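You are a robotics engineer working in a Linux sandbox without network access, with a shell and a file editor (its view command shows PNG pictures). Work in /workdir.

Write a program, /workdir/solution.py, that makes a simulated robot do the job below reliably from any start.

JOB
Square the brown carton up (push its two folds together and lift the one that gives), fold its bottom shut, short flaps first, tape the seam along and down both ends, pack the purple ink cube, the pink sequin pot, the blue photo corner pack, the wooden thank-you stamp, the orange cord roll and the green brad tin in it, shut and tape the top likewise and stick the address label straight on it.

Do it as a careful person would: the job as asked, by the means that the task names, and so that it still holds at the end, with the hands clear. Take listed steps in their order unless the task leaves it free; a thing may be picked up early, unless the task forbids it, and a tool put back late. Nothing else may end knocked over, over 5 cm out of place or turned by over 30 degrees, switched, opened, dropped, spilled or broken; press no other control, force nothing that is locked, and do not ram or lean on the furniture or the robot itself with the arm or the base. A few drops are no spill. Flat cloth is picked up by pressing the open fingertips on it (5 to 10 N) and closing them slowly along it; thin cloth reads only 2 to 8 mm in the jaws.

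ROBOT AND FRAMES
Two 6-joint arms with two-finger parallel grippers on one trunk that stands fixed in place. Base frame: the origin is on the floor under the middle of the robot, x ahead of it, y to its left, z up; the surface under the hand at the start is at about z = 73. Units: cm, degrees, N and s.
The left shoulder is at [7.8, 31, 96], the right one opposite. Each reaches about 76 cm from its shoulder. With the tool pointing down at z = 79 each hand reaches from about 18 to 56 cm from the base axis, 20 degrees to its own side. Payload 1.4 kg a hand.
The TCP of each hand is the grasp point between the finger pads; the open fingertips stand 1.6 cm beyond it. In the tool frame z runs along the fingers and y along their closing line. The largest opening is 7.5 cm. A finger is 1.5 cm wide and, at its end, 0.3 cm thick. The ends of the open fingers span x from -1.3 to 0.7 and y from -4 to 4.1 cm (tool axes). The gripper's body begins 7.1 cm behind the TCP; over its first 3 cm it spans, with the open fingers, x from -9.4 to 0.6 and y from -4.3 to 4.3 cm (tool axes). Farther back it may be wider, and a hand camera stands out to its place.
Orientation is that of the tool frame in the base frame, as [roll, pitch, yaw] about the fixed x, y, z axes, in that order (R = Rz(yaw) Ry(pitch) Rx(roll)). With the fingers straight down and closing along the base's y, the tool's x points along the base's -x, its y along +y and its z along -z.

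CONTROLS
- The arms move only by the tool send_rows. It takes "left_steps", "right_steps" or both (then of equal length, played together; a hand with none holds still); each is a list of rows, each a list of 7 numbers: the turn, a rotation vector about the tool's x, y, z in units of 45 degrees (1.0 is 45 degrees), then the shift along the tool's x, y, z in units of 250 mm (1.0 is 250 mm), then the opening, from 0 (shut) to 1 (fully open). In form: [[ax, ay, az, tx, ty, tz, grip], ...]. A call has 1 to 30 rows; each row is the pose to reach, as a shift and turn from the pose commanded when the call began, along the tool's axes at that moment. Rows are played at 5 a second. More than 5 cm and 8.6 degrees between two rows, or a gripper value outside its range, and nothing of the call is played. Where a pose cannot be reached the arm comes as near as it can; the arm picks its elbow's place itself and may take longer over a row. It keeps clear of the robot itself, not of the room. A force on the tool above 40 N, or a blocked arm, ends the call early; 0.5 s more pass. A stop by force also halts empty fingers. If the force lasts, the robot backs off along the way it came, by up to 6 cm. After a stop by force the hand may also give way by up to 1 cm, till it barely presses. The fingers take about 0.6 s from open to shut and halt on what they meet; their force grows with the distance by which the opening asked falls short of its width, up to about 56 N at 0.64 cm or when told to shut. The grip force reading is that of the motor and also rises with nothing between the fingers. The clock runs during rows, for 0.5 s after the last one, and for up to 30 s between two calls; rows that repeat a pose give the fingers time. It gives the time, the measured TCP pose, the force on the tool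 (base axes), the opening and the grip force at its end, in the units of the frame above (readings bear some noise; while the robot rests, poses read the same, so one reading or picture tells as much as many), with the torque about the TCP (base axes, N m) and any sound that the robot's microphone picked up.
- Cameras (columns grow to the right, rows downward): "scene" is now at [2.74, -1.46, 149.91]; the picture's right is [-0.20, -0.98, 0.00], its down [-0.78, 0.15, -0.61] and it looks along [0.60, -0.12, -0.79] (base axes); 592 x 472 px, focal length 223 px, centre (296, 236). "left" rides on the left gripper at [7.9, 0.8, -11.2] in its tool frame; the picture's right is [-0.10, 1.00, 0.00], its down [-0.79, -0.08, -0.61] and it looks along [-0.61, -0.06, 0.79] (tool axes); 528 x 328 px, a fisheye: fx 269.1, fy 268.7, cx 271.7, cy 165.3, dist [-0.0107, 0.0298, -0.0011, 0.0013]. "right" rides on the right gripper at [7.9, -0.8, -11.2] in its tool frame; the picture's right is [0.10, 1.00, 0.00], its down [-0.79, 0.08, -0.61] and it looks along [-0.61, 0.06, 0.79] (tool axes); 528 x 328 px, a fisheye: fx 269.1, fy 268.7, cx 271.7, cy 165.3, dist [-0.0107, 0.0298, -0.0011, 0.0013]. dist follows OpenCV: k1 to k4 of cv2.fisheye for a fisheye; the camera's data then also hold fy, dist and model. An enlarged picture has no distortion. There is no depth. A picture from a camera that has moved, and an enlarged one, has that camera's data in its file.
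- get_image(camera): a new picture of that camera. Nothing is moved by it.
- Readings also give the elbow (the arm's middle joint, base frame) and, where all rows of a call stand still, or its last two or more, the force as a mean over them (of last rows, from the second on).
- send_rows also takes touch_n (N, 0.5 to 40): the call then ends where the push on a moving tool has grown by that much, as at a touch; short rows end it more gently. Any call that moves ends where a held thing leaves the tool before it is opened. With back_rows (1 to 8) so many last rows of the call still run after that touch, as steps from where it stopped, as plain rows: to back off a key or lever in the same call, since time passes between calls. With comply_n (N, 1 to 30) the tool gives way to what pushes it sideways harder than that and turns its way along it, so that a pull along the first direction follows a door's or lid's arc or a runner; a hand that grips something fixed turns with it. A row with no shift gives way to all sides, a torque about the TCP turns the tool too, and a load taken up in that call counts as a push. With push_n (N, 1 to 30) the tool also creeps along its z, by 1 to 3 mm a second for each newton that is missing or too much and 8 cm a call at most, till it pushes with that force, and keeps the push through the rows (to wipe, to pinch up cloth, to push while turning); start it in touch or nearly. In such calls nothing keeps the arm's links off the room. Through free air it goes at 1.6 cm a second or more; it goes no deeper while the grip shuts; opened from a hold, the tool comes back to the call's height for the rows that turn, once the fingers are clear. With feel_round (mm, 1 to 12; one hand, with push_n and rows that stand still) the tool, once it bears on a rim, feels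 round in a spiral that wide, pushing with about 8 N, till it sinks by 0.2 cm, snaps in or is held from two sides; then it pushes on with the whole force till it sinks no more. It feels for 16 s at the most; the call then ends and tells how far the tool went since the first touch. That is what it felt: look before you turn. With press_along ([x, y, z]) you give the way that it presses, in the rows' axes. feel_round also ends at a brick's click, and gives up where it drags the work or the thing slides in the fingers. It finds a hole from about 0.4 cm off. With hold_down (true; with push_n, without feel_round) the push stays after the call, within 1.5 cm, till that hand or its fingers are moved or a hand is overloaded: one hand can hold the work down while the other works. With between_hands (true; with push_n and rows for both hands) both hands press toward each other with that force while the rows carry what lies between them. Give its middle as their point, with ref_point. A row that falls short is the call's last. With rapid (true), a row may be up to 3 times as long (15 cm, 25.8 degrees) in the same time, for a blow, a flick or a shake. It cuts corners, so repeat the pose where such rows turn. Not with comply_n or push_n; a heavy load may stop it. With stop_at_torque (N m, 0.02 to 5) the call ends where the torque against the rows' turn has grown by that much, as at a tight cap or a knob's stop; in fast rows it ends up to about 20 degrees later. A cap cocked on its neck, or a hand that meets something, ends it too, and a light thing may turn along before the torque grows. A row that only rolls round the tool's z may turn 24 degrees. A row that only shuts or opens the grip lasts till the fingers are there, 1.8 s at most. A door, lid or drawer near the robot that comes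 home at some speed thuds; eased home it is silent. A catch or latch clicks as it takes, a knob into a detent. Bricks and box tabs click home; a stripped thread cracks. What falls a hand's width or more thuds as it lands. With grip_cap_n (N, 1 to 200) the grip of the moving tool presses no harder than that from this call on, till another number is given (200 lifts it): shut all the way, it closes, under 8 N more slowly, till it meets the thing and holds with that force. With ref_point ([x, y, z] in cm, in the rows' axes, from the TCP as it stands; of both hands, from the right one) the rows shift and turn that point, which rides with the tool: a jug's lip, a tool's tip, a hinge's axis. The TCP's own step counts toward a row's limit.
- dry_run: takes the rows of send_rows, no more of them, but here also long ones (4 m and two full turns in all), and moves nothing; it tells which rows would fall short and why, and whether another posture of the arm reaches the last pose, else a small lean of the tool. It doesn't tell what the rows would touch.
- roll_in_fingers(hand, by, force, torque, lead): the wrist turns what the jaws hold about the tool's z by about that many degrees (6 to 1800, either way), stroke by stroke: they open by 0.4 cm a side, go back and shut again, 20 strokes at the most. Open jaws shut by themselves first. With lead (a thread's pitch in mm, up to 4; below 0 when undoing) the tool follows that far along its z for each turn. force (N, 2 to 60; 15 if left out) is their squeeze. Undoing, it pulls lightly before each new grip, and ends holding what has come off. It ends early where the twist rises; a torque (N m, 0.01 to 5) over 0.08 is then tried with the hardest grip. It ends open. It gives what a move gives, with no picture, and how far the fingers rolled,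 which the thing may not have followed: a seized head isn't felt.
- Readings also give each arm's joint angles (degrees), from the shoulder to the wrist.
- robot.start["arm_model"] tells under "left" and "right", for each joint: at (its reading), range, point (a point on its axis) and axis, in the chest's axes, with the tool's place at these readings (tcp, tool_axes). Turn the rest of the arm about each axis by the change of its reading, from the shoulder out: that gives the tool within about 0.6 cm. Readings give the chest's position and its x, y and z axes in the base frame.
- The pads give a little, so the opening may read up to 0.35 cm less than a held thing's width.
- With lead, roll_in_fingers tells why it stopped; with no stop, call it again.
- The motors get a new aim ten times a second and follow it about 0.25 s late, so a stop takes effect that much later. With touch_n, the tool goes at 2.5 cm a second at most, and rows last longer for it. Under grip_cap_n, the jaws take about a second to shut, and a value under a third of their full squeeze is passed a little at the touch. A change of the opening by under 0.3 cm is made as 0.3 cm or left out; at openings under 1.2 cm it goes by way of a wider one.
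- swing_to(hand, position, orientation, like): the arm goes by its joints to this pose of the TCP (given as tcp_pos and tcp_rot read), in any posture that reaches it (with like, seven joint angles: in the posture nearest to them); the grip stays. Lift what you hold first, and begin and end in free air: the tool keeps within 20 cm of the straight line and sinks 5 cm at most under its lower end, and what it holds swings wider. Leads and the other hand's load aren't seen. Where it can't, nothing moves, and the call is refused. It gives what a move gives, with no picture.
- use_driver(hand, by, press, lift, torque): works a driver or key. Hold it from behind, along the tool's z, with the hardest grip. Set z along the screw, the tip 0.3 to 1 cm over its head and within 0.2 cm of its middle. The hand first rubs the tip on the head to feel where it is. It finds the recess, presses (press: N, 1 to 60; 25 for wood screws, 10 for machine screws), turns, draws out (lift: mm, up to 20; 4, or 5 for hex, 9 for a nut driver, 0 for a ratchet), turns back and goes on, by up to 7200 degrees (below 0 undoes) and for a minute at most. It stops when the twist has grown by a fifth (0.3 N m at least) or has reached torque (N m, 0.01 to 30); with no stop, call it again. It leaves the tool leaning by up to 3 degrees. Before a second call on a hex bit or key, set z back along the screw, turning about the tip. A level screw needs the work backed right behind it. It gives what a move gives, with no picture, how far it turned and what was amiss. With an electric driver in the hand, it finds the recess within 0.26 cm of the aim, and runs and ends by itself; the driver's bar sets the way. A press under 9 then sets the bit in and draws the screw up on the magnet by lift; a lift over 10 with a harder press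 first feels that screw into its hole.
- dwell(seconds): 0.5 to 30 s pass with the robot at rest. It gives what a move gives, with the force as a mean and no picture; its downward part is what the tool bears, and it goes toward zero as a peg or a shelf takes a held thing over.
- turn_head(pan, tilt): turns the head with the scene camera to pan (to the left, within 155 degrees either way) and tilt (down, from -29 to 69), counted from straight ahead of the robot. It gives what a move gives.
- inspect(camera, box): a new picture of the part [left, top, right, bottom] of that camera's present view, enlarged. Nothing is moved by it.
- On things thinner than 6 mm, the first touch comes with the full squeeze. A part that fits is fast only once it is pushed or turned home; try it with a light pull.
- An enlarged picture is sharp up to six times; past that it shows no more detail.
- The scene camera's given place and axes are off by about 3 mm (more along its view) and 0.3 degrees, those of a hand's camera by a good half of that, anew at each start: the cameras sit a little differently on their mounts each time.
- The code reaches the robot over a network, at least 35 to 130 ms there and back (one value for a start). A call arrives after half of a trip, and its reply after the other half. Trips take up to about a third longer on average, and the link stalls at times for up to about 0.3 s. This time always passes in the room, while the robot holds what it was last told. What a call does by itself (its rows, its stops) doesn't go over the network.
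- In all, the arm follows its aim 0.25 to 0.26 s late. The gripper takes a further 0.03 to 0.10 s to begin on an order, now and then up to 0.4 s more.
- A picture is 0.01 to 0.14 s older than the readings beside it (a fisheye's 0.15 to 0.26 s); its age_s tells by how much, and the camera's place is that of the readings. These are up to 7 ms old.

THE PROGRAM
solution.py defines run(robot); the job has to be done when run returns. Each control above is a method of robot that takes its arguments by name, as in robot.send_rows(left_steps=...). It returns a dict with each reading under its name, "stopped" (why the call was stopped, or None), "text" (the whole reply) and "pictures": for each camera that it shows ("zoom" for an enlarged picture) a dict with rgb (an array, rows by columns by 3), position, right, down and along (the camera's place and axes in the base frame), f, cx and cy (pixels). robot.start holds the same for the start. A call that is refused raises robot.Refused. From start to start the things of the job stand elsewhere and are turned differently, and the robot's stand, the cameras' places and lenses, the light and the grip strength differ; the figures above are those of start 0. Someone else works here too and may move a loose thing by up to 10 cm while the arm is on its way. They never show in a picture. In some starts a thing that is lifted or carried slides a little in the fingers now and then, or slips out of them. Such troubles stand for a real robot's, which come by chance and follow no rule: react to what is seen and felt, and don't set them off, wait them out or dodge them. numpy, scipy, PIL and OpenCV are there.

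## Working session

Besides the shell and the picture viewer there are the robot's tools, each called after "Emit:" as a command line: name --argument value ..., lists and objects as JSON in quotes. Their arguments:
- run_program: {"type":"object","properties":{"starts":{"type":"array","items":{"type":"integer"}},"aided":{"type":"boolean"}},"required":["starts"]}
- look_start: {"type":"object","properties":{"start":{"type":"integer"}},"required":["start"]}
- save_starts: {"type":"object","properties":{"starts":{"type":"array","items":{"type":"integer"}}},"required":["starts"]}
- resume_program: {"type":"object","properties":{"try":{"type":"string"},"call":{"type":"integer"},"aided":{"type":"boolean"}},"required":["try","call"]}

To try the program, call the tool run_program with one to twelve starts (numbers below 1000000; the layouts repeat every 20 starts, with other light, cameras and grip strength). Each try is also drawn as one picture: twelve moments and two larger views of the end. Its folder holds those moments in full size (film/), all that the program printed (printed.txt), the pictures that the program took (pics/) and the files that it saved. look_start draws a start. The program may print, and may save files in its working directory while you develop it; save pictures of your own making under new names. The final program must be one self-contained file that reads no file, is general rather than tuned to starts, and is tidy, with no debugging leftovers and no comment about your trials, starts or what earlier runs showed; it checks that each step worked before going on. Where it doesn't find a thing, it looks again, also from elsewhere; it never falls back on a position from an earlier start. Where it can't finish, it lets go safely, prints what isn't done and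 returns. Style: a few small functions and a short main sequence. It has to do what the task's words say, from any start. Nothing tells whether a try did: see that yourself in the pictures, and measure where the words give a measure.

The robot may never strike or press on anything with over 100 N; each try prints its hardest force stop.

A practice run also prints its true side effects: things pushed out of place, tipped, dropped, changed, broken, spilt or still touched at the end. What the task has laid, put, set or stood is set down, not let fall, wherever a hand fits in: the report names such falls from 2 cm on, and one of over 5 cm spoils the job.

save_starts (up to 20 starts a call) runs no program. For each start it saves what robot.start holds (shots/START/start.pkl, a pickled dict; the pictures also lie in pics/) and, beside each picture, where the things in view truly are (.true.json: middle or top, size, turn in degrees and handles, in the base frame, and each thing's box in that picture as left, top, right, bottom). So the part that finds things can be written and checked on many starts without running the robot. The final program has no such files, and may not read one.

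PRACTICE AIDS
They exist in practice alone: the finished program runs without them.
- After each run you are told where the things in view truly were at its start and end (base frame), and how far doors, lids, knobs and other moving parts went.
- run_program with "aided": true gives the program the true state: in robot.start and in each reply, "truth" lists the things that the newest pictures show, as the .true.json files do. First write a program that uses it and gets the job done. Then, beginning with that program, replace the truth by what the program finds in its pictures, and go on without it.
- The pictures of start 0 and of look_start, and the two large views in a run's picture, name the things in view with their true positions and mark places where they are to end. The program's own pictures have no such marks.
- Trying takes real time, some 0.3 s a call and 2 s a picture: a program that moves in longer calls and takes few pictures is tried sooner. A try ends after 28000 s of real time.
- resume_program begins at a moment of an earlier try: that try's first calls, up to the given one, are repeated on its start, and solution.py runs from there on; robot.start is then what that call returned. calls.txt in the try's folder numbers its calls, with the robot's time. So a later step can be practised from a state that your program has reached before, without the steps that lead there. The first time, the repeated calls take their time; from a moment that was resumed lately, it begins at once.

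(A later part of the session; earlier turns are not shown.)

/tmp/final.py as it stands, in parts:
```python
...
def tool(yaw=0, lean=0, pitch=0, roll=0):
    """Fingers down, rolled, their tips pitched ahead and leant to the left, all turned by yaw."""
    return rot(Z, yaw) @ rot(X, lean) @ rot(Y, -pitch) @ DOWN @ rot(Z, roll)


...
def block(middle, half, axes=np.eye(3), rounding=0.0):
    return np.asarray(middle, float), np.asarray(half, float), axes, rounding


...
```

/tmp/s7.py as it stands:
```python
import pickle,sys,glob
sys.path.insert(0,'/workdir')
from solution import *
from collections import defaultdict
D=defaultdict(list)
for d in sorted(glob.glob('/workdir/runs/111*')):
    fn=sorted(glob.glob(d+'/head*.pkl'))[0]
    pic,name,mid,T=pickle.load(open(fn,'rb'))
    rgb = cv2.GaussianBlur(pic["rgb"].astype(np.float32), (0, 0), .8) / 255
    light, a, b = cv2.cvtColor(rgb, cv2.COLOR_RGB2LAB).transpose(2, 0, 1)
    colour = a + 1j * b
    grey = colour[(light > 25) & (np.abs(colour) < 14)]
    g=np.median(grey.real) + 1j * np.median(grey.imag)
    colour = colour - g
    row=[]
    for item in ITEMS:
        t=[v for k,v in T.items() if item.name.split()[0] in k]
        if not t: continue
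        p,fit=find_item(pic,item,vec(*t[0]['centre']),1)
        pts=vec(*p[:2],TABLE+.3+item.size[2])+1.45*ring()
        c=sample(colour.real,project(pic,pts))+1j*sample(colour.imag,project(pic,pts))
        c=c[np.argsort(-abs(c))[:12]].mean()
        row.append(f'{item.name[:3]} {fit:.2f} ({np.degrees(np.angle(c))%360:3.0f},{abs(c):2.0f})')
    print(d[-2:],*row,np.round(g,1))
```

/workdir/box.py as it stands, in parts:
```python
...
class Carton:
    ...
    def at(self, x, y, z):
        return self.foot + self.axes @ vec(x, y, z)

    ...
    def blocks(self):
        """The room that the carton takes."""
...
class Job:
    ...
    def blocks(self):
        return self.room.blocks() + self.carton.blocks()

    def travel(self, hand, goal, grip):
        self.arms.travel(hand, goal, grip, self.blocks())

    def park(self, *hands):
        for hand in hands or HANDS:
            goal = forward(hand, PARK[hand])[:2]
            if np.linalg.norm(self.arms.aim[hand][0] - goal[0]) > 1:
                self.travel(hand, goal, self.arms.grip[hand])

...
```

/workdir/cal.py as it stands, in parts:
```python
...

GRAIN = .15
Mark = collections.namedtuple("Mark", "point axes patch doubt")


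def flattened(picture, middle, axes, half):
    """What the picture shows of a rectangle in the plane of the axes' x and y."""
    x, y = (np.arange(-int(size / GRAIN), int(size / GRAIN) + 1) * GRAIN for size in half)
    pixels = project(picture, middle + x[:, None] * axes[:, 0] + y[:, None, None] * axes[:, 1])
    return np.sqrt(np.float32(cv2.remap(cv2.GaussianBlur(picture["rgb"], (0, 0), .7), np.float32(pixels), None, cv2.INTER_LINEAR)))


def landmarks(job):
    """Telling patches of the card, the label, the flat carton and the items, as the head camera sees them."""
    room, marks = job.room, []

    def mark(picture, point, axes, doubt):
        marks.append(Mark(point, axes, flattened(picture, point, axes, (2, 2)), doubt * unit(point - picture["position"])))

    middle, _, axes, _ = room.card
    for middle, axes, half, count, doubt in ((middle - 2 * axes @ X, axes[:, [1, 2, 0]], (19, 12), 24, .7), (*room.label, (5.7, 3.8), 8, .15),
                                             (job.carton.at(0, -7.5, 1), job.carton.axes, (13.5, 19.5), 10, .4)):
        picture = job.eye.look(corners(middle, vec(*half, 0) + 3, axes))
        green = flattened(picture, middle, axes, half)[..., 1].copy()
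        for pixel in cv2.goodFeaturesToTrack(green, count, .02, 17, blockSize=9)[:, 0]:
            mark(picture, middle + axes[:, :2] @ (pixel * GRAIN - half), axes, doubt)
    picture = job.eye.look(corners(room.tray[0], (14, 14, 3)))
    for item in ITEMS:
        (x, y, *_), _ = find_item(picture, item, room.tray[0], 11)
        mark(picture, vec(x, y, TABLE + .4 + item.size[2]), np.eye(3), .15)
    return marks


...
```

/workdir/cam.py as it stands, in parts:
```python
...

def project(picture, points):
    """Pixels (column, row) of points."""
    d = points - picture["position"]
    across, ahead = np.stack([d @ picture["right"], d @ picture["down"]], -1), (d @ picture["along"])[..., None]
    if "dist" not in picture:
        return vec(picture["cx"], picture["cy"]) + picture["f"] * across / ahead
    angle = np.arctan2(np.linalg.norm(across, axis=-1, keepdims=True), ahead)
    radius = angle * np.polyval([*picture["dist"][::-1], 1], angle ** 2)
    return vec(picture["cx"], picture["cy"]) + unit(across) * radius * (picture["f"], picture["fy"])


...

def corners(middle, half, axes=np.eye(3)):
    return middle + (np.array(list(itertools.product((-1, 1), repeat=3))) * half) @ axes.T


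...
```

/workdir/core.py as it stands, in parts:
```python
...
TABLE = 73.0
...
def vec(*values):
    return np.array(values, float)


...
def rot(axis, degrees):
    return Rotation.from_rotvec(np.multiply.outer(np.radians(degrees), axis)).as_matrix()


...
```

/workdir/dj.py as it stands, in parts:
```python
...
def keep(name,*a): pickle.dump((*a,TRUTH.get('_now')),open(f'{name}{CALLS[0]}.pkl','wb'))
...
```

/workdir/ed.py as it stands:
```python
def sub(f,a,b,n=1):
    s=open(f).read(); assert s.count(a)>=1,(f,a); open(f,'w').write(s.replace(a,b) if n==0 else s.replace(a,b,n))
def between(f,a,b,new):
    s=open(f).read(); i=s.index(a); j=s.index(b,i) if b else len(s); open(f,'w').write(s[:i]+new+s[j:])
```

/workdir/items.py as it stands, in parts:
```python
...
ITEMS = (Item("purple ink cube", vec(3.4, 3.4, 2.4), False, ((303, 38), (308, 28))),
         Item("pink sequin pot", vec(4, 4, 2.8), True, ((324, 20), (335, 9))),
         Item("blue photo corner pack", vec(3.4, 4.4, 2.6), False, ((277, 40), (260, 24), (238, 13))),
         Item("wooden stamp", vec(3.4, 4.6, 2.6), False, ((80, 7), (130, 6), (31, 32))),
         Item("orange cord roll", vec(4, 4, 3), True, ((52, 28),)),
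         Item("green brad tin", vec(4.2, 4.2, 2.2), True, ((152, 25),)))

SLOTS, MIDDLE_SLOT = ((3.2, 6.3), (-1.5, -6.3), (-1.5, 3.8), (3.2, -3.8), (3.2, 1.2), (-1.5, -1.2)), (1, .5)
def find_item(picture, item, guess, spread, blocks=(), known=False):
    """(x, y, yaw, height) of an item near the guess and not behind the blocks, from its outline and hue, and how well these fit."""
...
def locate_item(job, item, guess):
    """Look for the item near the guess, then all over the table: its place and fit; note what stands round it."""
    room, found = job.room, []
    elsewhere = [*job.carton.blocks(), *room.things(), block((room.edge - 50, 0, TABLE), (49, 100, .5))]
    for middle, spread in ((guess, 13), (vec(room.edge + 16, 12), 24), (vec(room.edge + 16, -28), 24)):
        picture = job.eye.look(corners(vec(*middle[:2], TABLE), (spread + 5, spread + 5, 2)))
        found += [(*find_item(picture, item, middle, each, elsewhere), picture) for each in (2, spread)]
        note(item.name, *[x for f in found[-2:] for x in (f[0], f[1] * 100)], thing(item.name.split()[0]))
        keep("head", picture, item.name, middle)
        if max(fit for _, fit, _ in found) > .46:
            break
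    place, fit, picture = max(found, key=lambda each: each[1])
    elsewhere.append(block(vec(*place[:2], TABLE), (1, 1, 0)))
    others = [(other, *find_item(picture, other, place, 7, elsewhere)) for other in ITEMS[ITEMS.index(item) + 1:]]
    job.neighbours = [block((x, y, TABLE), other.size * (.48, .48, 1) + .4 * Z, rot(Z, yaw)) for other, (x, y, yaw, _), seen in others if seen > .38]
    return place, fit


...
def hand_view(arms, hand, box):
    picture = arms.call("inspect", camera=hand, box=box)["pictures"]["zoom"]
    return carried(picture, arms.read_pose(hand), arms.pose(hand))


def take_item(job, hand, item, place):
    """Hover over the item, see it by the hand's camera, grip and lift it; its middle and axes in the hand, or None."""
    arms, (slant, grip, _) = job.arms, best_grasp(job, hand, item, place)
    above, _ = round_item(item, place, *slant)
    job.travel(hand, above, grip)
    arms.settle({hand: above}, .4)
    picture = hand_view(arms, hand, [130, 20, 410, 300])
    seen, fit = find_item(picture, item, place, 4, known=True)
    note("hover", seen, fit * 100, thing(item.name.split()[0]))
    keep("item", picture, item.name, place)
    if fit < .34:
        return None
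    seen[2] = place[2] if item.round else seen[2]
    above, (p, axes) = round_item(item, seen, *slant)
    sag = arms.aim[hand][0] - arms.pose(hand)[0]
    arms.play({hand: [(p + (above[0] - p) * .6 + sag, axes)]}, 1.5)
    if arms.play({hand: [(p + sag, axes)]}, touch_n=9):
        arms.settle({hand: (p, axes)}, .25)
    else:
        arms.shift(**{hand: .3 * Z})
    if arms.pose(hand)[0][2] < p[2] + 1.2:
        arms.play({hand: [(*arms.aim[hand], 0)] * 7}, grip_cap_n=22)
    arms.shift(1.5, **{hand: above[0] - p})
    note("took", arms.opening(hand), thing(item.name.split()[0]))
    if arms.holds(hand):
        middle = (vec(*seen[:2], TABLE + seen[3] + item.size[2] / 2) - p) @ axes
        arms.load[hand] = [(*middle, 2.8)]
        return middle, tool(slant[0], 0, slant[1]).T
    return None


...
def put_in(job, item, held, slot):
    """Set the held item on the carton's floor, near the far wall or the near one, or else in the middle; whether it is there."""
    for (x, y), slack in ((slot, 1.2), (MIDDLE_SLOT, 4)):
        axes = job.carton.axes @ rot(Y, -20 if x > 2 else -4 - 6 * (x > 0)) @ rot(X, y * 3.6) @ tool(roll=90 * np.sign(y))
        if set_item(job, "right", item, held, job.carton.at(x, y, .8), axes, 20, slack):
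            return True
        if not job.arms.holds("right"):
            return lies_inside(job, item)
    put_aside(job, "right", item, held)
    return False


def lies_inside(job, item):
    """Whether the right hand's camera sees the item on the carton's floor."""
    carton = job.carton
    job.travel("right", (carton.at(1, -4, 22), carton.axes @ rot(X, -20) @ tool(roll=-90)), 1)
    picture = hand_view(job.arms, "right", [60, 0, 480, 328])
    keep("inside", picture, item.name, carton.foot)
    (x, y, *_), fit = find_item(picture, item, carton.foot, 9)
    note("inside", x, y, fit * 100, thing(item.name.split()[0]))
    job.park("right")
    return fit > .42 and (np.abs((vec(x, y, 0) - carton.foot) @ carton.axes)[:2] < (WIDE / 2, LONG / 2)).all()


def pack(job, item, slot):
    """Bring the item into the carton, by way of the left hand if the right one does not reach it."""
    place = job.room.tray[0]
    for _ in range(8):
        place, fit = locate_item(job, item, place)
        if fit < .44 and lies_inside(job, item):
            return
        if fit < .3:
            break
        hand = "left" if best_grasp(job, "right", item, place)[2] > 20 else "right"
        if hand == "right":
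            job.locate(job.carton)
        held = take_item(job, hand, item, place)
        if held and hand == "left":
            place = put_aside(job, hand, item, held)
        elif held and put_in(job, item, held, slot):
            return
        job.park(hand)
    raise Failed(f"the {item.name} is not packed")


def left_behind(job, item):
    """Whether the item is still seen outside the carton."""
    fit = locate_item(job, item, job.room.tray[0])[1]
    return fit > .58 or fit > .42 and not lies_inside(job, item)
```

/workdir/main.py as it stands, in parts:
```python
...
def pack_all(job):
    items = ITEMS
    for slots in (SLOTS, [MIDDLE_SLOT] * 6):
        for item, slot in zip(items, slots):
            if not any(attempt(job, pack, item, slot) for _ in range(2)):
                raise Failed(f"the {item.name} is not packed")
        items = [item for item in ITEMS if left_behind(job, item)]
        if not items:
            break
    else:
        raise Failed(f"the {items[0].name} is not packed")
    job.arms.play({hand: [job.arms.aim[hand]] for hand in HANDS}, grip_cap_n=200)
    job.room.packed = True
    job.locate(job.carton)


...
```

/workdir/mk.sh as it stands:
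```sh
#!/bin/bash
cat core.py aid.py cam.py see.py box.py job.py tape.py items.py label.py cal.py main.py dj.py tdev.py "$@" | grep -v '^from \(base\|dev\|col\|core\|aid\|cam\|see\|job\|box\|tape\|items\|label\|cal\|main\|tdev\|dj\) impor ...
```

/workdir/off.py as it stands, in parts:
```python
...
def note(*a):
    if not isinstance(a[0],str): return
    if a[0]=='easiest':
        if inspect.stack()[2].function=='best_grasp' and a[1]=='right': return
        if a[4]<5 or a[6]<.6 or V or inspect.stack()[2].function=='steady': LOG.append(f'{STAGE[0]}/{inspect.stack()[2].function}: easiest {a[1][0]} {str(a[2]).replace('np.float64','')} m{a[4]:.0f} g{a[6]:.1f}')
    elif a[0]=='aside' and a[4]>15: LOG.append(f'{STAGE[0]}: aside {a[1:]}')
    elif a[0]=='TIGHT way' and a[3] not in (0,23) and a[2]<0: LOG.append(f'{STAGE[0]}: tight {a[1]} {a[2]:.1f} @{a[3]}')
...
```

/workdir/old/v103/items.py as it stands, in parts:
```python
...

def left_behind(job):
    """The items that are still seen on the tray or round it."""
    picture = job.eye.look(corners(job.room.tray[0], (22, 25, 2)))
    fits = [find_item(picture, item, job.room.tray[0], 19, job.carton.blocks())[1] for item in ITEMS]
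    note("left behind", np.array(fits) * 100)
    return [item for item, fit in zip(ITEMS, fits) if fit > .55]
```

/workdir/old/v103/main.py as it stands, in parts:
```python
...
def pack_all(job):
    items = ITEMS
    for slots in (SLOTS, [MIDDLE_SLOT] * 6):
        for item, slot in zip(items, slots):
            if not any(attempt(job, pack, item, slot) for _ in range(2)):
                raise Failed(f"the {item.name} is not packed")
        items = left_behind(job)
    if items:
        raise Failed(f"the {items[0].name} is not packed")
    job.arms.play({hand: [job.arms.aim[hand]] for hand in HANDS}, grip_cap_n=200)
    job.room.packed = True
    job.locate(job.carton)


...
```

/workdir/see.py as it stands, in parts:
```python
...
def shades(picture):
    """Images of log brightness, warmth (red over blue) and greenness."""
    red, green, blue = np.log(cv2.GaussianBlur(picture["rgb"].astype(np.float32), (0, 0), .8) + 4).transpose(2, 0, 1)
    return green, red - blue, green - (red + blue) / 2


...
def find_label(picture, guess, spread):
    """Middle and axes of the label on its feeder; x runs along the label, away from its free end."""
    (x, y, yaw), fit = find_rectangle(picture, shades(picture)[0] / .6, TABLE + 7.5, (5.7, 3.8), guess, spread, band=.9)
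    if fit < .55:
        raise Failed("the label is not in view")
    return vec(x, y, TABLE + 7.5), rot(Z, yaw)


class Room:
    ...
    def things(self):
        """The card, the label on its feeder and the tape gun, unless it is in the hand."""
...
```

```bash
cd /workdir; sed -i "s/for d in sorted(glob.glob('\/workdir\/runs\/111\*')):/for d in sorted(glob.glob('\/workdir\/runs\/111*')+glob.glob('\/workdir\/runs\/110*')+glob.glob('\/workdir\/runs\/109*')):\n    if not glob.glob(d+'\/head*.pkl'): continue/" /tmp/s7.py; python3 /tmp/s7.py
```

```text
44 pur 0.88 (306,54) pin 0.80 (329,34) blu 0.82 (279,46) woo 0.82 ( 94, 9) ora 0.89 ( 55,37) gre 0.90 (149,49) (2.3-5j)
46 pur 0.87 (305,30) pin 0.79 (325,25) blu 0.76 (275,47) woo 0.83 (143, 7) ora 0.84 ( 55,41) gre 0.91 (149,50) (4.2-1.7j)
51 pur 0.92 (305,66) pin 0.82 (328,42) blu 0.80 (282,56) woo 0.71 ( 93,12) ora 0.88 ( 53,39) gre 0.91 (149,53) (1.5-1.8j)
54 pur 0.87 (309,44) pin 0.75 (339,15) blu 0.80 (265,32) woo 0.78 (103, 6) ora 0.92 ( 56,41) gre 0.93 (148,53) (1.3-5.5j)
55 pur 0.76 (306,27) pin 0.75 (347, 6) blu 0.74 (254,22) woo 0.89 (122, 7) ora 0.86 ( 57,36) gre 0.82 (149,51) (4.3-6j)
59 pur 0.71 (303,65) pin 0.78 (312,14) blu 0.57 (257,31) woo 0.79 (137,11) ora 0.88 ( 55,33) gre 0.86 (154,54) (8.8+1.7j)
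60 pur 0.68 (305,55) pin 0.78 (326,32) blu 0.66 (284,56) woo 0.92 ( 89,10) ora 0.89 ( 52,37) gre 0.87 (150,44) (3.9-2.7j)
64 pur 0.87 (306,38) pin 0.68 (309, 8) blu 0.68 (260,32) woo 0.74 (164, 6) ora 0.85 ( 56,36) gre 0.94 (151,54) (6.2-1.7j)
67 pur 0.88 (306,39) pin 0.80 (343,15) blu 0.46 (268,23) woo 0.86 ( 96, 9) ora 0.88 ( 57,42) gre 0.61 (170,24) (3-7.8j)
68 pur 0.82 (305,35) pin 0.78 (328,14) blu 0.70 (255,24) woo 0.66 (136, 5) ora 0.79 ( 60,31) gre 0.92 (150,52) (3.2-5.1j)
69 pur 0.90 (305,65) pin 0.78 (324,32) blu 0.76 (274,46) woo 0.77 ( 99,10) ora 0.90 ( 53,40) gre 0.90 (151,49) (3.3-1.1j)
72 pur 0.62 (302,32) pin 0.77 (331,34) blu 0.41 (287,40) woo 0.91 ( 91, 9) ora 0.88 ( 56,38) gre 0.72 (149,37) (2.2-5.8j)
73 pur 0.83 (310,34) pin 0.66 ( 47, 1) blu 0.63 (232,19) woo 0.85 (128, 6) ora 0.93 ( 56,37) gre 0.85 (151,51) (4.3-4.2j)
75 pur 0.72 (303,50) pin 0.81 (327,38) blu 0.60 (282,31) woo 0.94 ( 85, 9) ora 0.91 ( 52,34) gre 0.78 (149,28) (3.1-1.9j)
78 pur 0.87 (305,45) pin 0.75 (  6, 5) blu 0.32 (248,10) woo 0.86 ( 88,10) ora 0.81 ( 57,40) gre 0.40 (172,20) (3.1-6.2j)
84 pur 0.91 (304,38) pin 0.76 (323,30) blu 0.78 (275,48) woo 0.71 (129, 7) ora 0.88 ( 53,41) gre 0.85 (150,50) (2.6+0.2j)
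95 pur 0.60 (300,19) pin 0.42 (119, 6) blu 0.49 (248,22) woo 0.89 (123, 7) ora 0.82 ( 58,37) gre 0.74 (150,50) (2.9-6.5j)
```

```bash
cd /workdir; cat > /tmp/e1.py <<'E'
import sys; sys.path.insert(0,'/workdir')
from ed import *
s=open('cal.py').read(); i=s.index('def flattened'); j=s.index('def landmarks'); fl=s[i:j]
open('cal.py','w').write((s[:i]+s[j:]).replace('GRAIN = .15\n',''))
sub('cam.py','def corners(',fl+'def corners(')
sub('cam.py','def project(','GRAIN = .15\n\n\ndef project(')
sub('items.py','((152, 25),)))\n','''((152, 25), (172, 18))))

# The items, then the bare floor and white labels, in the dim carton: light against all the floor and against the surroundings, warmth, greenness
SHADES_INSIDE = vec((-.05, .25, -.55, -.37), (1.05, .7, -.25, -.28), (.3, .55, -.9, -.05), (1, .8, 0, .04), (.15, .35, .57, -.03), (.6, .55, -.6, .45),
                    (0, 0, 0, 0), (.6, .1, -.1, 0), (-.5, -.2, .2, -.05), (.3, 0, -.4, 0), (.4, .7, -.25, 0), (1.2, .9, -.35, -.04))
''')
sub('items.py','elsewhere = [*job.carton.blocks(), *room.things(), block(','elsewhere = [*job.carton.blocks(), *room.things(), *job.mistaken, block(')
sub('items.py','for other, (x, y, yaw, _), seen in others if seen > .38]\n','for other, (x, y, yaw, _), seen in others if seen > .38]\n    job.neighbours += job.felt\n')
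sub('items.py','''    note("hover", seen,''','''    if fit < .55:
        seen, fit = max((seen, fit), find_item(picture, item, place, 1, known=True), key=lambda each: each[1])
    note("hover", seen,''')
sub('items.py','''    if fit < .34:
        return None
''','''    if fit < .32:
        job.mistaken.append(block(vec(*place[:2], TABLE), (.5, .5, 0)))
        return None
''')
sub('items.py','''grip_cap_n=22)
''','''grip_cap_n=22)
    else:
        job.felt += [block(p + axes @ Y * side * (3.75 * grip + .4), (.6, .6, 2)) for side in (1, -1)]
''')
sub('items.py','            return lies_inside(job, item)\n','            return item in seen_inside(job)\n')
between('items.py','def lies_inside','def pack(','''def seen_inside(job):
    """The items that the right hand's camera sees on the carton's floor."""
    carton = job.carton
    job.travel("right", (carton.at(1, -4, 22), carton.axes @ rot(X, -20) @ tool(roll=-90)), 1)
    picture = hand_view(job.arms, "right", [60, 0, 480, 328])
    keep("inside", picture, "all", carton.foot)
    job.park("right")
    light, warmth, greenness = shades({"rgb": flattened(picture, carton.at(0, 0, 2), carton.axes, (7.2, 10.7)) ** 2})
    floor = np.dstack([light - np.median(light), light - ndimage.median_filter(light, 55), warmth - np.median(warmth), greenness - np.median(greenness)])
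    kinds = np.linalg.norm((floor[:, :, None] - SHADES_INSIDE) * (1, 1, 2, 4), axis=-1).argmin(-1)
    note("inside", vec(*[ndimage.binary_opening(kinds == i).sum() * GRAIN ** 2 for i in range(6)]))
    return [item for i, item in enumerate(ITEMS) if ndimage.binary_opening(kinds == i).sum() * GRAIN ** 2 > 4]


''')
sub('items.py','''    place = job.room.tray[0]
    for _ in range(8):''','''    place, job.mistaken, job.felt = job.room.tray[0], [], []
    for _ in range(8):''')
sub('items.py','''        if fit < .44 and lies_inside(job, item):
            return
        if fit < .3:''','''        if fit < .44 and item in seen_inside(job):
            return
        if fit < .2:''')
between('items.py','def left_behind',None,'''def left_behind(job):
    """The items that are not seen in the carton but outside it."""
    inside = seen_inside(job)
    return [item for item in ITEMS if item not in inside and locate_item(job, item, job.room.tray[0])[1] > .42]
''')
sub('main.py','items = [item for item in ITEMS if left_behind(job, item)]','items = left_behind(job)')
E
python3 /tmp/e1.py && ./mk.sh t4.py && sed -n 105,200p box.py; cat dj.py tdev.py t4.py; cat tape.py
```

```text
# ---------------------------------------------------------------- what all steps share

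class Job:
    """The arms, the head camera and what is known of the table."""

    def __init__(self, robot):
        self.arms, self.tries = Arms(robot), 0

    def look_round(self):
        for hand in HANDS:
            self.arms.travel(hand, forward(hand, PARK[hand])[:2], 1, [block((50, 0, TABLE - 10), (100, 100, 20))])
        for pan, tilt in ((-15, 55), (-25, 50), (-5, 60)):
            self.eye = Eye(self.arms, pan, tilt)
            try:
                self.room = Room(self.eye.look(corners(vec(48, -15, TABLE), (32, 55, 0))))
                self.gun_home = self.gun_stand = self.room.gun
                return self.locate(Carton(self.room.edge + 18, -17, 0, FLAT), reach=18)
            except Failed as failure:
                print("Looking again:", failure)
        raise Failed("the things of the job are not all in view")

    def look_at_carton(self, guesses, reach):
        return self.eye.look(np.concatenate([corners(middle, half + (reach / 2 + 2, reach / 2 + 2, 1), axes)
                                             for guess in guesses for middle, half, axes, _ in guess.blocks()]))

    def locate(self, *guesses, reach=12):
        """Find the carton as the one of these guesses that fits a new picture best."""
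        found = []
        for reach, enough in ((reach, .66), (22, .52)):
            picture = self.look_at_carton(guesses, reach)
            found += [find_carton(picture, guess, each, self.room.warmth) for guess in guesses for each in (2, reach)]
            carton, fit = max(found, key=lambda each: each[1])
            seen(carton, picture, guesses, [f for _, f in found])
            if fit > enough:
                self.carton = carton
                return
        raise Failed("the carton is not in view")

    def confirm(self):
        """See that the carton has stayed where it was while the hands came."""
        picture = self.look_at_carton([self.carton], 12)
        (_, here), (carton, there) = (find_carton(picture, self.carton, reach, self.room.warmth) for reach in (.5, 12))
        seen(carton, picture, [self.carton], [there]); note("confirm", here * 100, there * 100)
        if there > max(.52, here + .05) and carton.off(self.carton) > 3.5:
            raise Failed("the carton has been moved")

    def locate_gun(self):
        views = (self.room.gun[0] + 3 * Z, (24, 22, 3)), (vec(48, -25, TABLE), (32, 55, 0))
        for find, view in itertools.product((find_gun, find_overturned_gun), views):
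            gun = find(self.eye.look(corners(*view)))
            if gun:
                self.room.gun = gun
                return gun
        raise Failed("the tape gun is not in view")

    def blocks(self):
        return self.room.blocks() + self.carton.blocks()

    def travel(self, hand, goal, grip):
        self.arms.travel(hand, goal, grip, self.blocks())

    def park(self, *hands):
        for hand in hands or HANDS:
            goal = forward(hand, PARK[hand])[:2]
            if np.linalg.norm(self.arms.aim[hand][0] - goal[0]) > 1:
                self.travel(hand, goal, self.arms.grip[hand])

    def beside_tray(self, x, y, yaw, stance):
        """The carton at this place, or as much farther right as keeps it off the tray."""
        tray = self.room.tray
        while True:
            carton = Carton(x, y, yaw, stance)
            room, = carton.blocks()
            if min(clearance(corners(*a[:3]), 0, [b]) for a, b in ((room, tray), (tray, room))) > 2.3:
                return carton
            y -= .5

    def lying_place(self):
        """Where the carton can lean to the left, and the left hand gets at its near end."""
        carton = self.carton
        return Carton(np.clip(carton.foot[0], max(42, self.room.edge + 12), 51), -22.5, np.clip(carton.yaw, -10, 0), LYING)

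    def middle_place(self, stance):
        """Where both hands reach into the carton."""
        far = max(0, self.room.edge - 32)
        return self.beside_tray(41 + 1.1 * far, -15.5 + .5 * far, 3 + 1.8 * far, stance)

    def taping_place(self, stance):
        """Where the right arm passes the left one with the gun."""
        return self.beside_tray(max(42, self.room.edge + 11), -18.5, 37, stance)

    def packing_place(self):
        """Where the right hand fits into the carton either way round."""
        return Carton(max(42, self.room.edge + 10), -25, 7, UPRIGHT)
from main import *
def true_carton(stance):
    T=TRUTH['_now']; t=T['brown carton']; yaw=wrap(t['yaw']+90,180); C=rot(Z,yaw)
    o=np.array(t['centre'])+(C@rot(Y,90*max(0,stance-1))@[0,0,7.65] if stance else 0)
    return Carton(o[0],o[1],yaw,stance)
def keep(name,*a): pickle.dump((*a,TRUTH.get('_now')),open(f'{name}{CALLS[0]}.pkl','wb'))
def seen(c,picture,guesses,fits):
    T=TRUTH.get('_now',{}); e=''; guess=guesses[int(np.argmax(fits))//2%len(guesses)]
    if 'brown carton' in T: t=true_carton(c.stance); e=vec(*(c.foot-t.foot)[:2],c.yaw-t.yaw); state()
    note('carton',c.progress,c.foot[:2],c.yaw,'skew',float(c.skew),'fit',(np.array(fits)*100).round(),'moved',vec(*(c.foot-guess.foot)[:2],c.yaw-guess.yaw),'err',e)
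    pickle.dump(dict(pic=picture,truth=T,stance=c.stance,flaps=tuple(guess.flaps),guess=(*guess.foot[:2],guess.yaw)),open(f'look{CALLS[0]}.pkl','wb'))
def true_roller(r):
    T=TRUTH.get('_now',{})
    if 'teal tape gun' not in T or 'brown carton' not in T: return ''
    o,R=true_gun(T['teal tape gun'],r.arms.pose('right')[1]@WORKING_GRIP.T); c=true_carton(r.job.carton.stance)
    return (o+R@ROLLER-c.at(0,0,c.top))@c.axes
def seen_gun(r,picture,origin,axes):
    c=r.job.carton; note('roller seen',(origin+axes@ROLLER-c.at(0,0,c.top))@c.axes,'true',true_roller(r))
    pickle.dump(dict(pic=picture,pose=r.arms.pose('right'),truth=TRUTH.get('_now')),open(f'gun{CALLS[0]}.pkl','wb'))
def watch(job): LAST['job']=job
def resumed(robot,run,call):
    """a Job as it was at that call of that run"""
    d=glob.glob(f'/workdir/runs/{run}_start{start_no()}')[0]; A=pickle.load(open(d+'/aims.pkl','rb'))
    aim,grip,blob,trim=A[call]; TRIM.update(trim); job=Job(robot); watch(job); CALLS[0]=call; AIMS.update({k:v for k,v in A.items() if k<=call})
    TRUTH['_now']={t['name']:t for t in robot.start.get('truth') or []}
    c,room,job.arms.load,rest=pickle.loads(blob); job.__dict__.update(rest); job.arms.aim,job.arms.grip=dict(aim),dict(grip)
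    job.room=Room.__new__(Room); job.room.__dict__=room; job.carton=Carton(*c)
    job.eye=Eye.__new__(Eye); job.eye.arms=job.arms; job.eye.whole=pickle.load(open(d+'/whole.pkl','rb')); pickle.dump(job.eye.whole,open('whole.pkl','wb'))
    return job
from dj import *
def brief():
    T=TRUTH.get('_now',{}); t=T.get('brown carton',{})
    return f"C{t.get('centre')} {t.get('yaw')} {t.get('tilt')} "+' '.join(f"{k.split()[2][0]}{t['now']:.0f}" for k,t in T.items() if 'flap' in k and k.split()[2] in('front','back') and t['now']>5)
def thing(word):
    return ' '.join(f"{t.get('centre')} yaw {t.get('yaw')} tilt {t.get('tilt')} z {t.get('foot_top_z')}" for k,t in TRUTH.get('_now',{}).items() if word in k)
def flaps_now():
    T=TRUTH.get('_now',{}); t=T.get('brown carton',{})
    return f"C{t.get('centre')} {t.get('yaw')} {t.get('tilt')} w{wall_angle():.0f} "+' '.join(f"{k.split()[2][0]}{k.split()[3][0]}{t['now']:.1f}" for k,t in T.items() if 'flap' in k)
from tdev import *
import traceback
_run=run
def run(robot):
    try: _run(robot)
    except Exception as e:
        note(traceback.format_exc()); print('CRASH',STAGE[0],CALLS[0],repr(e))
    pickle.dump(AIMS,open('aims.pkl','wb'))
    print('calls',CALLS[0],'wall',round(time.time()-T0),'cpu',round(time.process_time()))
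from job import *


# ---------------------------------------------------------------- the tape gun

WORKING_GRIP, GRIP_PLACE = rot(Y, -18) @ DOWN @ rot(Z, 180), vec(-5.2, -1.7, 2.7)
GUN_PARTS = ((3.7, .85, 5.8), (13.5, -4.5, 2.8), (-10, -1.7, 1.8), (-14, -1.7, 1.8))
FIRST_TILT, FAR_TILT = 12, -44


def in_hand(point, grip=WORKING_GRIP):
    """A point of the gun in the frame of the tool that holds it."""
    return grip.T @ (point - GRIP_PLACE)


def at_gun(gun, grip):
    """The right hand's poses above the handle of a lying gun and round it."""
    origin, axes = gun
    return [(origin + axes @ (GRIP_PLACE - back * grip @ Z), axes @ grip) for back in (6, 0)]


def take_gun(job, grip, lean=0):
    """Take the gun by its handle, close to the roll, and lift it; whether it is in the hand."""
    arms = job.arms
    above, down = at_gun(job.room.gun, rot(X, lean) @ grip)
    job.travel("right", above, .8)
    arms.settle({"right": above})
    if arms.shift(1.5, right=down[0] - above[0], touch_n=15):
        arms.jaws(right=0)
    note("gun", arms.opening("right"), arms.force("right"), thing("tape gun"), job.room.gun[0], heading(job.room.gun[1] @ X))
    if arms.holds("right") and arms.opening("right") < 2.7 and arms.shift(1, right=4 * Z) and arms.shift(1.5, right=4 * Z):
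        job.gun_grip, job.room.gun_there = grip, False
        arms.load["right"] = [(*in_hand(vec(x, y, 2.85), grip), radius) for x, y, radius in GUN_PARTS]
        return True
    arms.jaws(right=.8)
    arms.shift(right=5 * Z)
    job.park("right")
    return False


def lay_gun(job, place):
    """Put the gun down at this place, if it is still in the hand."""
    arms = job.arms
    above, (p, axes) = at_gun(place, job.gun_grip)
    if arms.holds("right"):
        job.travel("right", (p + 8 * Z, axes), 0)
    if arms.holds("right"):
        arms.play({"right": [(p + 4.5 * Z, axes)]}, 1.5)
        arms.play({"right": [(p, axes)]}, .5, touch_n=15)
        arms.jaws(right=.7)
        arms.play({"right": [above]}, 1.5)
        job.room.gun = place
    job.room.gun_there, arms.load["right"] = True, ()
    job.park("right")


def turn_gun_over(job):
    """Lift the overturned gun loosely by its handle's end, so that it swings nose down, and lay it on its plate."""
    arms, (origin, axes), stand = job.arms, job.room.gun, job.gun_stand
    end, yaw, blocks = origin + axes @ HANDLE_END, heading(axes @ X), job.blocks()[:1] + job.carton.blocks()

    def taking(roll, pitch, lean, turn, swing, side, x, y):
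        grip, high = tool(yaw, lean, pitch, roll), vec(job.room.edge + x, y, end[2] + 28)
        half = end + (high - end) * (.4, .4, .5), tool(yaw + turn / 3, (lean + side) / 2, (pitch + swing) / 2, roll)
        return [(end - 6 * grip @ Z, grip), (end - .4 * Z, grip), half, (high, tool(yaw + turn, side, swing, roll))]

    def cost(roll, pitch, lean, turn, swing, side, x, y):
        return abs(pitch) / 4 + 2 * abs(lean) + abs(turn) / 5 + abs(swing - 30) / 2 + 2 * abs(side) - x + y

    options = (0, 180), range(-48, 49, 16), range(-30, 31, 15), range(-90, 91, 45), (-20, 10, 25, 40), (-12, 0, 12), (3, 12), (-46, -54)
    roll, *slant = easiest("right", options, taking, .8, blocks, cost)

    def laying(turn, pitch, y):
        along = stand[1] @ rot(Z, turn)
        return [(stand[0] + along @ HANDLE_END + (0, y, z), along @ tool(0, 0, each, 180 - roll))
                for z, each in ((23, 58 - slant[3]), (13, 58 - slant[3]), (3, pitch), (0, pitch))]

    above, down, lifted, hanging = taking(roll, *slant)
    over, *lower, lying = laying(*easiest("right", (range(-90, 91, 15), (20, 35, 50), (0, 5, 10)), laying, 0, blocks,
                                          lambda turn, pitch, y: abs(turn) / 3 + pitch / 5 + y))
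    job.travel("right", above, .8)
    arms.settle({"right": above})
    arms.shift(1.5, right=down[0] - above[0], touch_n=15)
    arms.play({"right": [(*arms.aim["right"], 0)] * 7}, grip_cap_n=12)
    note("end", arms.opening("right"), thing("tape gun"))
    for pose in (lifted, hanging):
        if arms.holds("right"):
            arms.play({"right": [pose]}, 1.2, 4)
            note("lift", arms.opening("right"), arms.force("right"), thing("tape gun"))
    arms.play({"right": [arms.aim["right"]] * 7}, grip_cap_n=200)
    if arms.holds("right"):
        arms.travel("right", over, 0, [block(origin, (100, 100, 16))])
        note("over", arms.opening("right"), arms.force("right"), thing("tape gun"))
        arms.play({"right": lower}, 1.2, 4)
        note("low", arms.opening("right"), arms.force("right"), thing("tape gun"))
        arms.play({"right": [lying]}, .5, touch_n=15)
        job.room.gun = stand
    arms.jaws(right=.8)
    arms.shift(1.5, right=7 * Z)
    note("laid", thing("tape gun"))
    job.park("right")


def move_gun(job, goal):
    """Bring the gun to the goal from wherever it lies; if the wrist does not turn that far, by way of the gun's stand."""
    places = [goal] + [(job.gun_stand[0], rot(Z, yaw)) for yaw in range(-150, 181, 30)]
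    grips = [(pitch, 0) for pitch in range(12, 43, 6)] + [(pitch, 180) for pitch in range(-42, 19, 6)]

    def poses(place, grip, lean):
        return at_gun(job.room.gun, tool(0, lean, *grip)) + at_gun(places[place], tool(0, 0, *grip))

    def cost(place, grip, lean):
        return (place and 100 + turn_between(places[place][1], goal[1]) / 3) + abs(grip[0] - 18) / 3 + grip[1] / 20 + 2 * abs(lean)

    for _ in range(8):
        origin, axes = job.locate_gun()
        if np.linalg.norm(origin - goal[0]) < 2.5 and turn_between(axes, goal[1]) < 8:
            return
        if axes[2, 2] < 0:
            turn_gun_over(job)
            continue
        place, grip, lean = easiest("right", (range(len(places)), grips, range(-30, 31, 10)), poses, .8, job.blocks()[:1] + job.carton.blocks(), cost)
        if take_gun(job, tool(0, 0, *grip), lean):
            lay_gun(job, places[place])
    raise Failed("the tape gun does not get to its place")


def find_stand(job):
    """A free place where the wrist can take the gun by the working grip."""
    things = [job.room.card, *job.taping_place(LYING).blocks(), *job.carton.blocks()]

    def gun(x, y, yaw):
        return vec(job.room.edge + x, y, TABLE), rot(Z, yaw)

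    def poses(*place):
        return at_gun(gun(*place), WORKING_GRIP) + at_gun(gun(*place), tool(pitch=24))

    def crowding(*place):
        origin, axes = gun(*place)
        parts = np.array(GUN_PARTS)
        return max(0, 9 - clearance(origin + parts * (1, 1, 0) @ axes.T + 3 * Z, parts[:, 2], things)) * 8 + abs(place[1] + 64)

    return gun(*easiest("right", (range(8, 21, 3), range(-68, -47, 2), range(25, 61, 5)), poses, .8, BODY, crowding))


# ---------------------------------------------------------------- taping

def hover(job, pose, grip):
    """Bring the left hand to this pose from above; how far its command then lies off."""
    arms = job.arms
    job.travel("left", (pose[0] + 2 * Z, pose[1]), grip)
    arms.play({"left": [pose]}, 1.5)
    arms.settle({"left": pose})
    return arms.aim["left"][0] - pose[0]


def press_top(job, p, axes, force, push=0):
    """Press the left fingertips on the carton's top in this pose, with a push that grows until the force is felt."""
    arms, carton = job.arms, job.carton
    for _ in range(8):
        arms.play({"left": [braced("left", p, axes, (-push * Z, CORNER))]}, 1)
        note("press", push, (arms.point("left", CORNER) - carton.at(0, 0, carton.top)) @ carton.axes, arms.force("left"), brief())
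        if abs(arms.force("left")[2] - force) < 2:
            break
        push += np.clip(.7 * (force - arms.force("left")[2]), -5, 7)


def release(job, by):
    arms = job.arms
    p, axes = arms.pose("left")
    arms.play({"left": [(p + Z, axes), (p + by, axes)]}, 1.5)


def hold_seam(job):
    """Set a left fingertip on each long flap, bring them down together and hold them shut."""
    arms, carton = job.arms, job.carton

    def poses(y, lean, angles=(0, 90)):
        return [placed(carton.at(0, y, carton.top + 5.8 * cos(angle)), tool(carton.yaw, -lean, 0, 90), CORNER) for angle in angles]

    best = easiest("left", ((5.5, 7), range(34, 63, 4)), poses, 1, job.room.blocks(), lambda y, lean: y * 3 + lean / 4)
    sag = hover(job, poses(*best)[0], 1)
    job.confirm()
    for angle, push in ((45, 0), (55, 2), (63, 5), (72, 8), (81, 10), (90, 12)):
        (p, axes), = poses(*best, [angle])
        arms.play({"left": [braced("left", p + sag, axes, (-push * Z, CORNER))]}, 1)
        arms.jaws(left=(WIDE + CARD - 11.6 * sin(angle)) / 7.5)
        note(angle, (arms.point("left", CORNER) - carton.at(0, 0, carton.top)) @ carton.axes, arms.force("left"), arms.opening("left"), brief())
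    press_top(job, p + sag, axes, 23, push)
    if not -2 < arms.point("left", CORNER)[2] - TABLE - carton.top < 1:
        raise Failed("the long flaps do not lie flat")


def gun_pose(carton, y, z, tilt, roller=in_hand(ROLLER)):
    """The right hand's pose for the roller's middle at y and z over the seam, the gun's nose tilted ahead."""
    axes = carton.axes @ rot(X, tilt) @ np.column_stack([-Z, -Y, -X]) @ WORKING_GRIP
    return placed(carton.at(0, y, carton.top + z), axes, roller)


def steady(job):
    """Hold the carton down by its far flap, beside the way that the right arm takes to the left end."""
    carton = job.carton
    way = [gun_pose(carton, *station) for station in
           ((-2, 1.25, FIRST_TILT), (4, 1.25, -15), (10, 1.25, FAR_TILT), (14, 2, FAR_TILT), (12.6, -5, FAR_TILT), (12.6, -5, -24), (15.6, 4, -38))]
    blocks = job.blocks() + [carton.box((-3, -11, 0), (3, 14, 30))] + arm_blocks("right", way, spare=4)

    def poses(y, azimuth, elevation, roll):
        pose = placed(carton.at(5.5, y, carton.top + .2), tool(azimuth, 0, 90 - elevation, roll), TIP)
        return [pose, braced("left", *pose, (-20 * Z, CORNER))]

    options = (3, 6, 8.5), range(-140, -49, 10), range(20, 61, 8), range(120, 241, 15)
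    best = easiest("left", options, poses, 0, blocks, lambda y, azimuth, elevation, roll: -elevation / 5 + y / 3, room=2)
    p, axes = poses(*best)[0]
    press_top(job, p + hover(job, (p + 1.3 * Z, axes), 0), axes, 22)


class Roller:
    """The gun's roller, led along the seam with a chosen force, which the soft arm's stretch provides."""

    def __init__(self, job):
        self.job, self.arms = job, job.arms
        self.at, self.sag, self.rips = in_hand(ROLLER), np.zeros(3), 0

    def look(self):
        """See whether the gun has slid in the fingers, as far as that shows across the line of sight."""
        p, axes = self.arms.pose("right")
        gun_axes, roller = axes @ WORKING_GRIP.T, p + axes @ self.at
        picture = self.job.eye.look(corners(roller + gun_axes @ (vec(7, -1, 2.85) - ROLLER), (11, 9, 6), gun_axes))
        origin, gun_axes = find_held_gun(picture, roller - gun_axes @ ROLLER, gun_axes)
        slid, sight = origin + gun_axes @ ROLLER - roller, unit(roller - picture["position"])
        self.at = self.at + (slid - sight * (slid @ sight)) @ axes
        seen_gun(self, picture, p + axes @ self.at - gun_axes @ ROLLER, gun_axes)

    def feel(self, y, z, tilt, push, slack=0):
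        """Press the roller on the carton, and take the place where it comes to rest for that of the carton's face."""
        way = unit(vec(0, *push))
        for _ in range(3):
            beyond = self.go(y, z, tilt, push) @ way
            beyond -= np.clip(beyond, -slack, 0)
            self.at = self.at - beyond * self.job.carton.axes @ way @ self.arms.pose("right")[1]
            if beyond < .6:
                return
            if beyond > 2.5:
                break
        raise Failed("the roller does not meet the carton")

    def go(self, y, z, tilt, push=(0, 0), drag=(0, 0)):
        """Go to y and z over the seam; how far from there the roller came to rest, in the carton's axes."""
        arms, carton = self.arms, self.job.carton
        p, axes = gun_pose(carton, y, z, tilt, self.at)
        push, drag = carton.axes @ vec(0, *push), carton.axes @ vec(0, *drag)
        pose = braced("right", p + self.sag, axes, (push + drag, self.at), (4.2 * Z, in_hand(vec(2, .3, 2.85))))
        if not arms.play({"right": [pose]}, 1.2, 5) or not arms.holds("right"):
            raise Failed("the tape gun was stopped or lost")
        error = arms.point("right", self.at) - p - axes @ self.at
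        across = push * (error @ push) / max(push @ push, 1e-6)
        if np.linalg.norm(across) < 1.5:
            self.sag = self.sag - np.clip(.6 * (error - across), -.5, .5)
        self.rips += arms.heard("rip")
        note(round(y, 1), round(z, 1), "err", error @ carton.axes, "true", true_roller(self), "F", ((arms.force("right") + 4.2 * Z) @ carton.axes).round(), *extra(arms.reading), brief()[:32])
        return error @ carton.axes


def tape_seam(job):
    """Run the gun up the right end, along the seam and down the left end, and cut the tape."""
    roller, end = Roller(job), LONG / 2 + CARD + ROLLER_RADIUS
    job.travel("right", gun_pose(job.carton, -14.5, 3, FIRST_TILT), 0)
    roller.go(-15, 2, FIRST_TILT)
    roller.look()
    for y, push in ((-15, 0), (-14, 0), (-end, 2)):
        roller.go(y, -4.8, FIRST_TILT, (push, 0))
    roller.feel(-end, -4.8, FIRST_TILT, (5, 0))
    for z in np.arange(-4.8, -.4, .8):
        roller.go(-end, z, FIRST_TILT, (6, 0))
    job.first_end += roller.rips
    if job.first_end < 2:
        roller.go(-15, z, FIRST_TILT)
        raise Failed("the tape does not take on the carton's end")
    for y, z, push in ((-end, 0, (2, 0)), (-end, 2.8, (0, 0)), (-9.8, 2.8, (0, 0)), (-9.8, 1.25, (0, -3))):
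        roller.go(y, z, FIRST_TILT, push, (.7, 0))
    roller.feel(-9.8, 1.25, FIRST_TILT, (0, -7), .7)
    for y in np.arange(-8.6, -1, 1.4):
        roller.go(y, 1.25, FIRST_TILT, (0, -7), (1.5, 0))
    job.carton = job.carton.folded(SHUT)
    release(job, job.carton.axes @ vec(0, 6, 5))
    steady(job)
    for y in np.arange(-.6, 10.5, 1.2):
        roller.go(y, 1.25, np.interp(y, (-2, 10), (FIRST_TILT, FAR_TILT)), (0, -7), (1.5, 0))
    for y, z, push in ((10.8, 1.25, (0, -2)), (11.5, 2.2, (0, 0)), (14, 2, (0, 0)), (14, -.7, (0, 0)), (end, -.7, (-3, 0)), (end, -.7, (-6, 0))):
        roller.go(y, z, FAR_TILT, push)
    for z in np.arange(-1.4, -5.1, -.7):
        roller.go(end, z, FAR_TILT, (-6, 0))
    for tilt in range(FAR_TILT + 4, -20, 4):
        roller.go(end, z, tilt, (-6, 0))
        if job.arms.heard("snap"):
            break
    for y, z in ((end + .5, z), (end + 3, z), (end + 3, 4)):
        roller.go(y, z, FAR_TILT + 6)
    release(job, job.carton.axes @ vec(3, 3, 4))


def seam_is_taped(job):
    """Whether tape shows all along the seam and down the end that faces the head."""
    carton = job.carton
    picture = job.eye.look(corners(carton.at(0, 0, carton.top), (12, 14, 5), carton.axes))
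    line = [(y, 0) for y in np.arange(-10, 10.1)] + [(LONG / 2 + CARD, z) for z in (-1.3, -2.2, -3.1)]
    warmth = sample(shades(picture)[1], project(picture, np.array([[carton.at(x, y, carton.top + z) for x in (0, -5, 5)] for y, z in line])))
    note("tape seen", (warmth[:, 0] - warmth[:, 1:].mean(1)) * 10)
    return (warmth[:, 0] - warmth[:, 1:].mean(1) > [.07 if z else .25 for _, z in line]).all()
```

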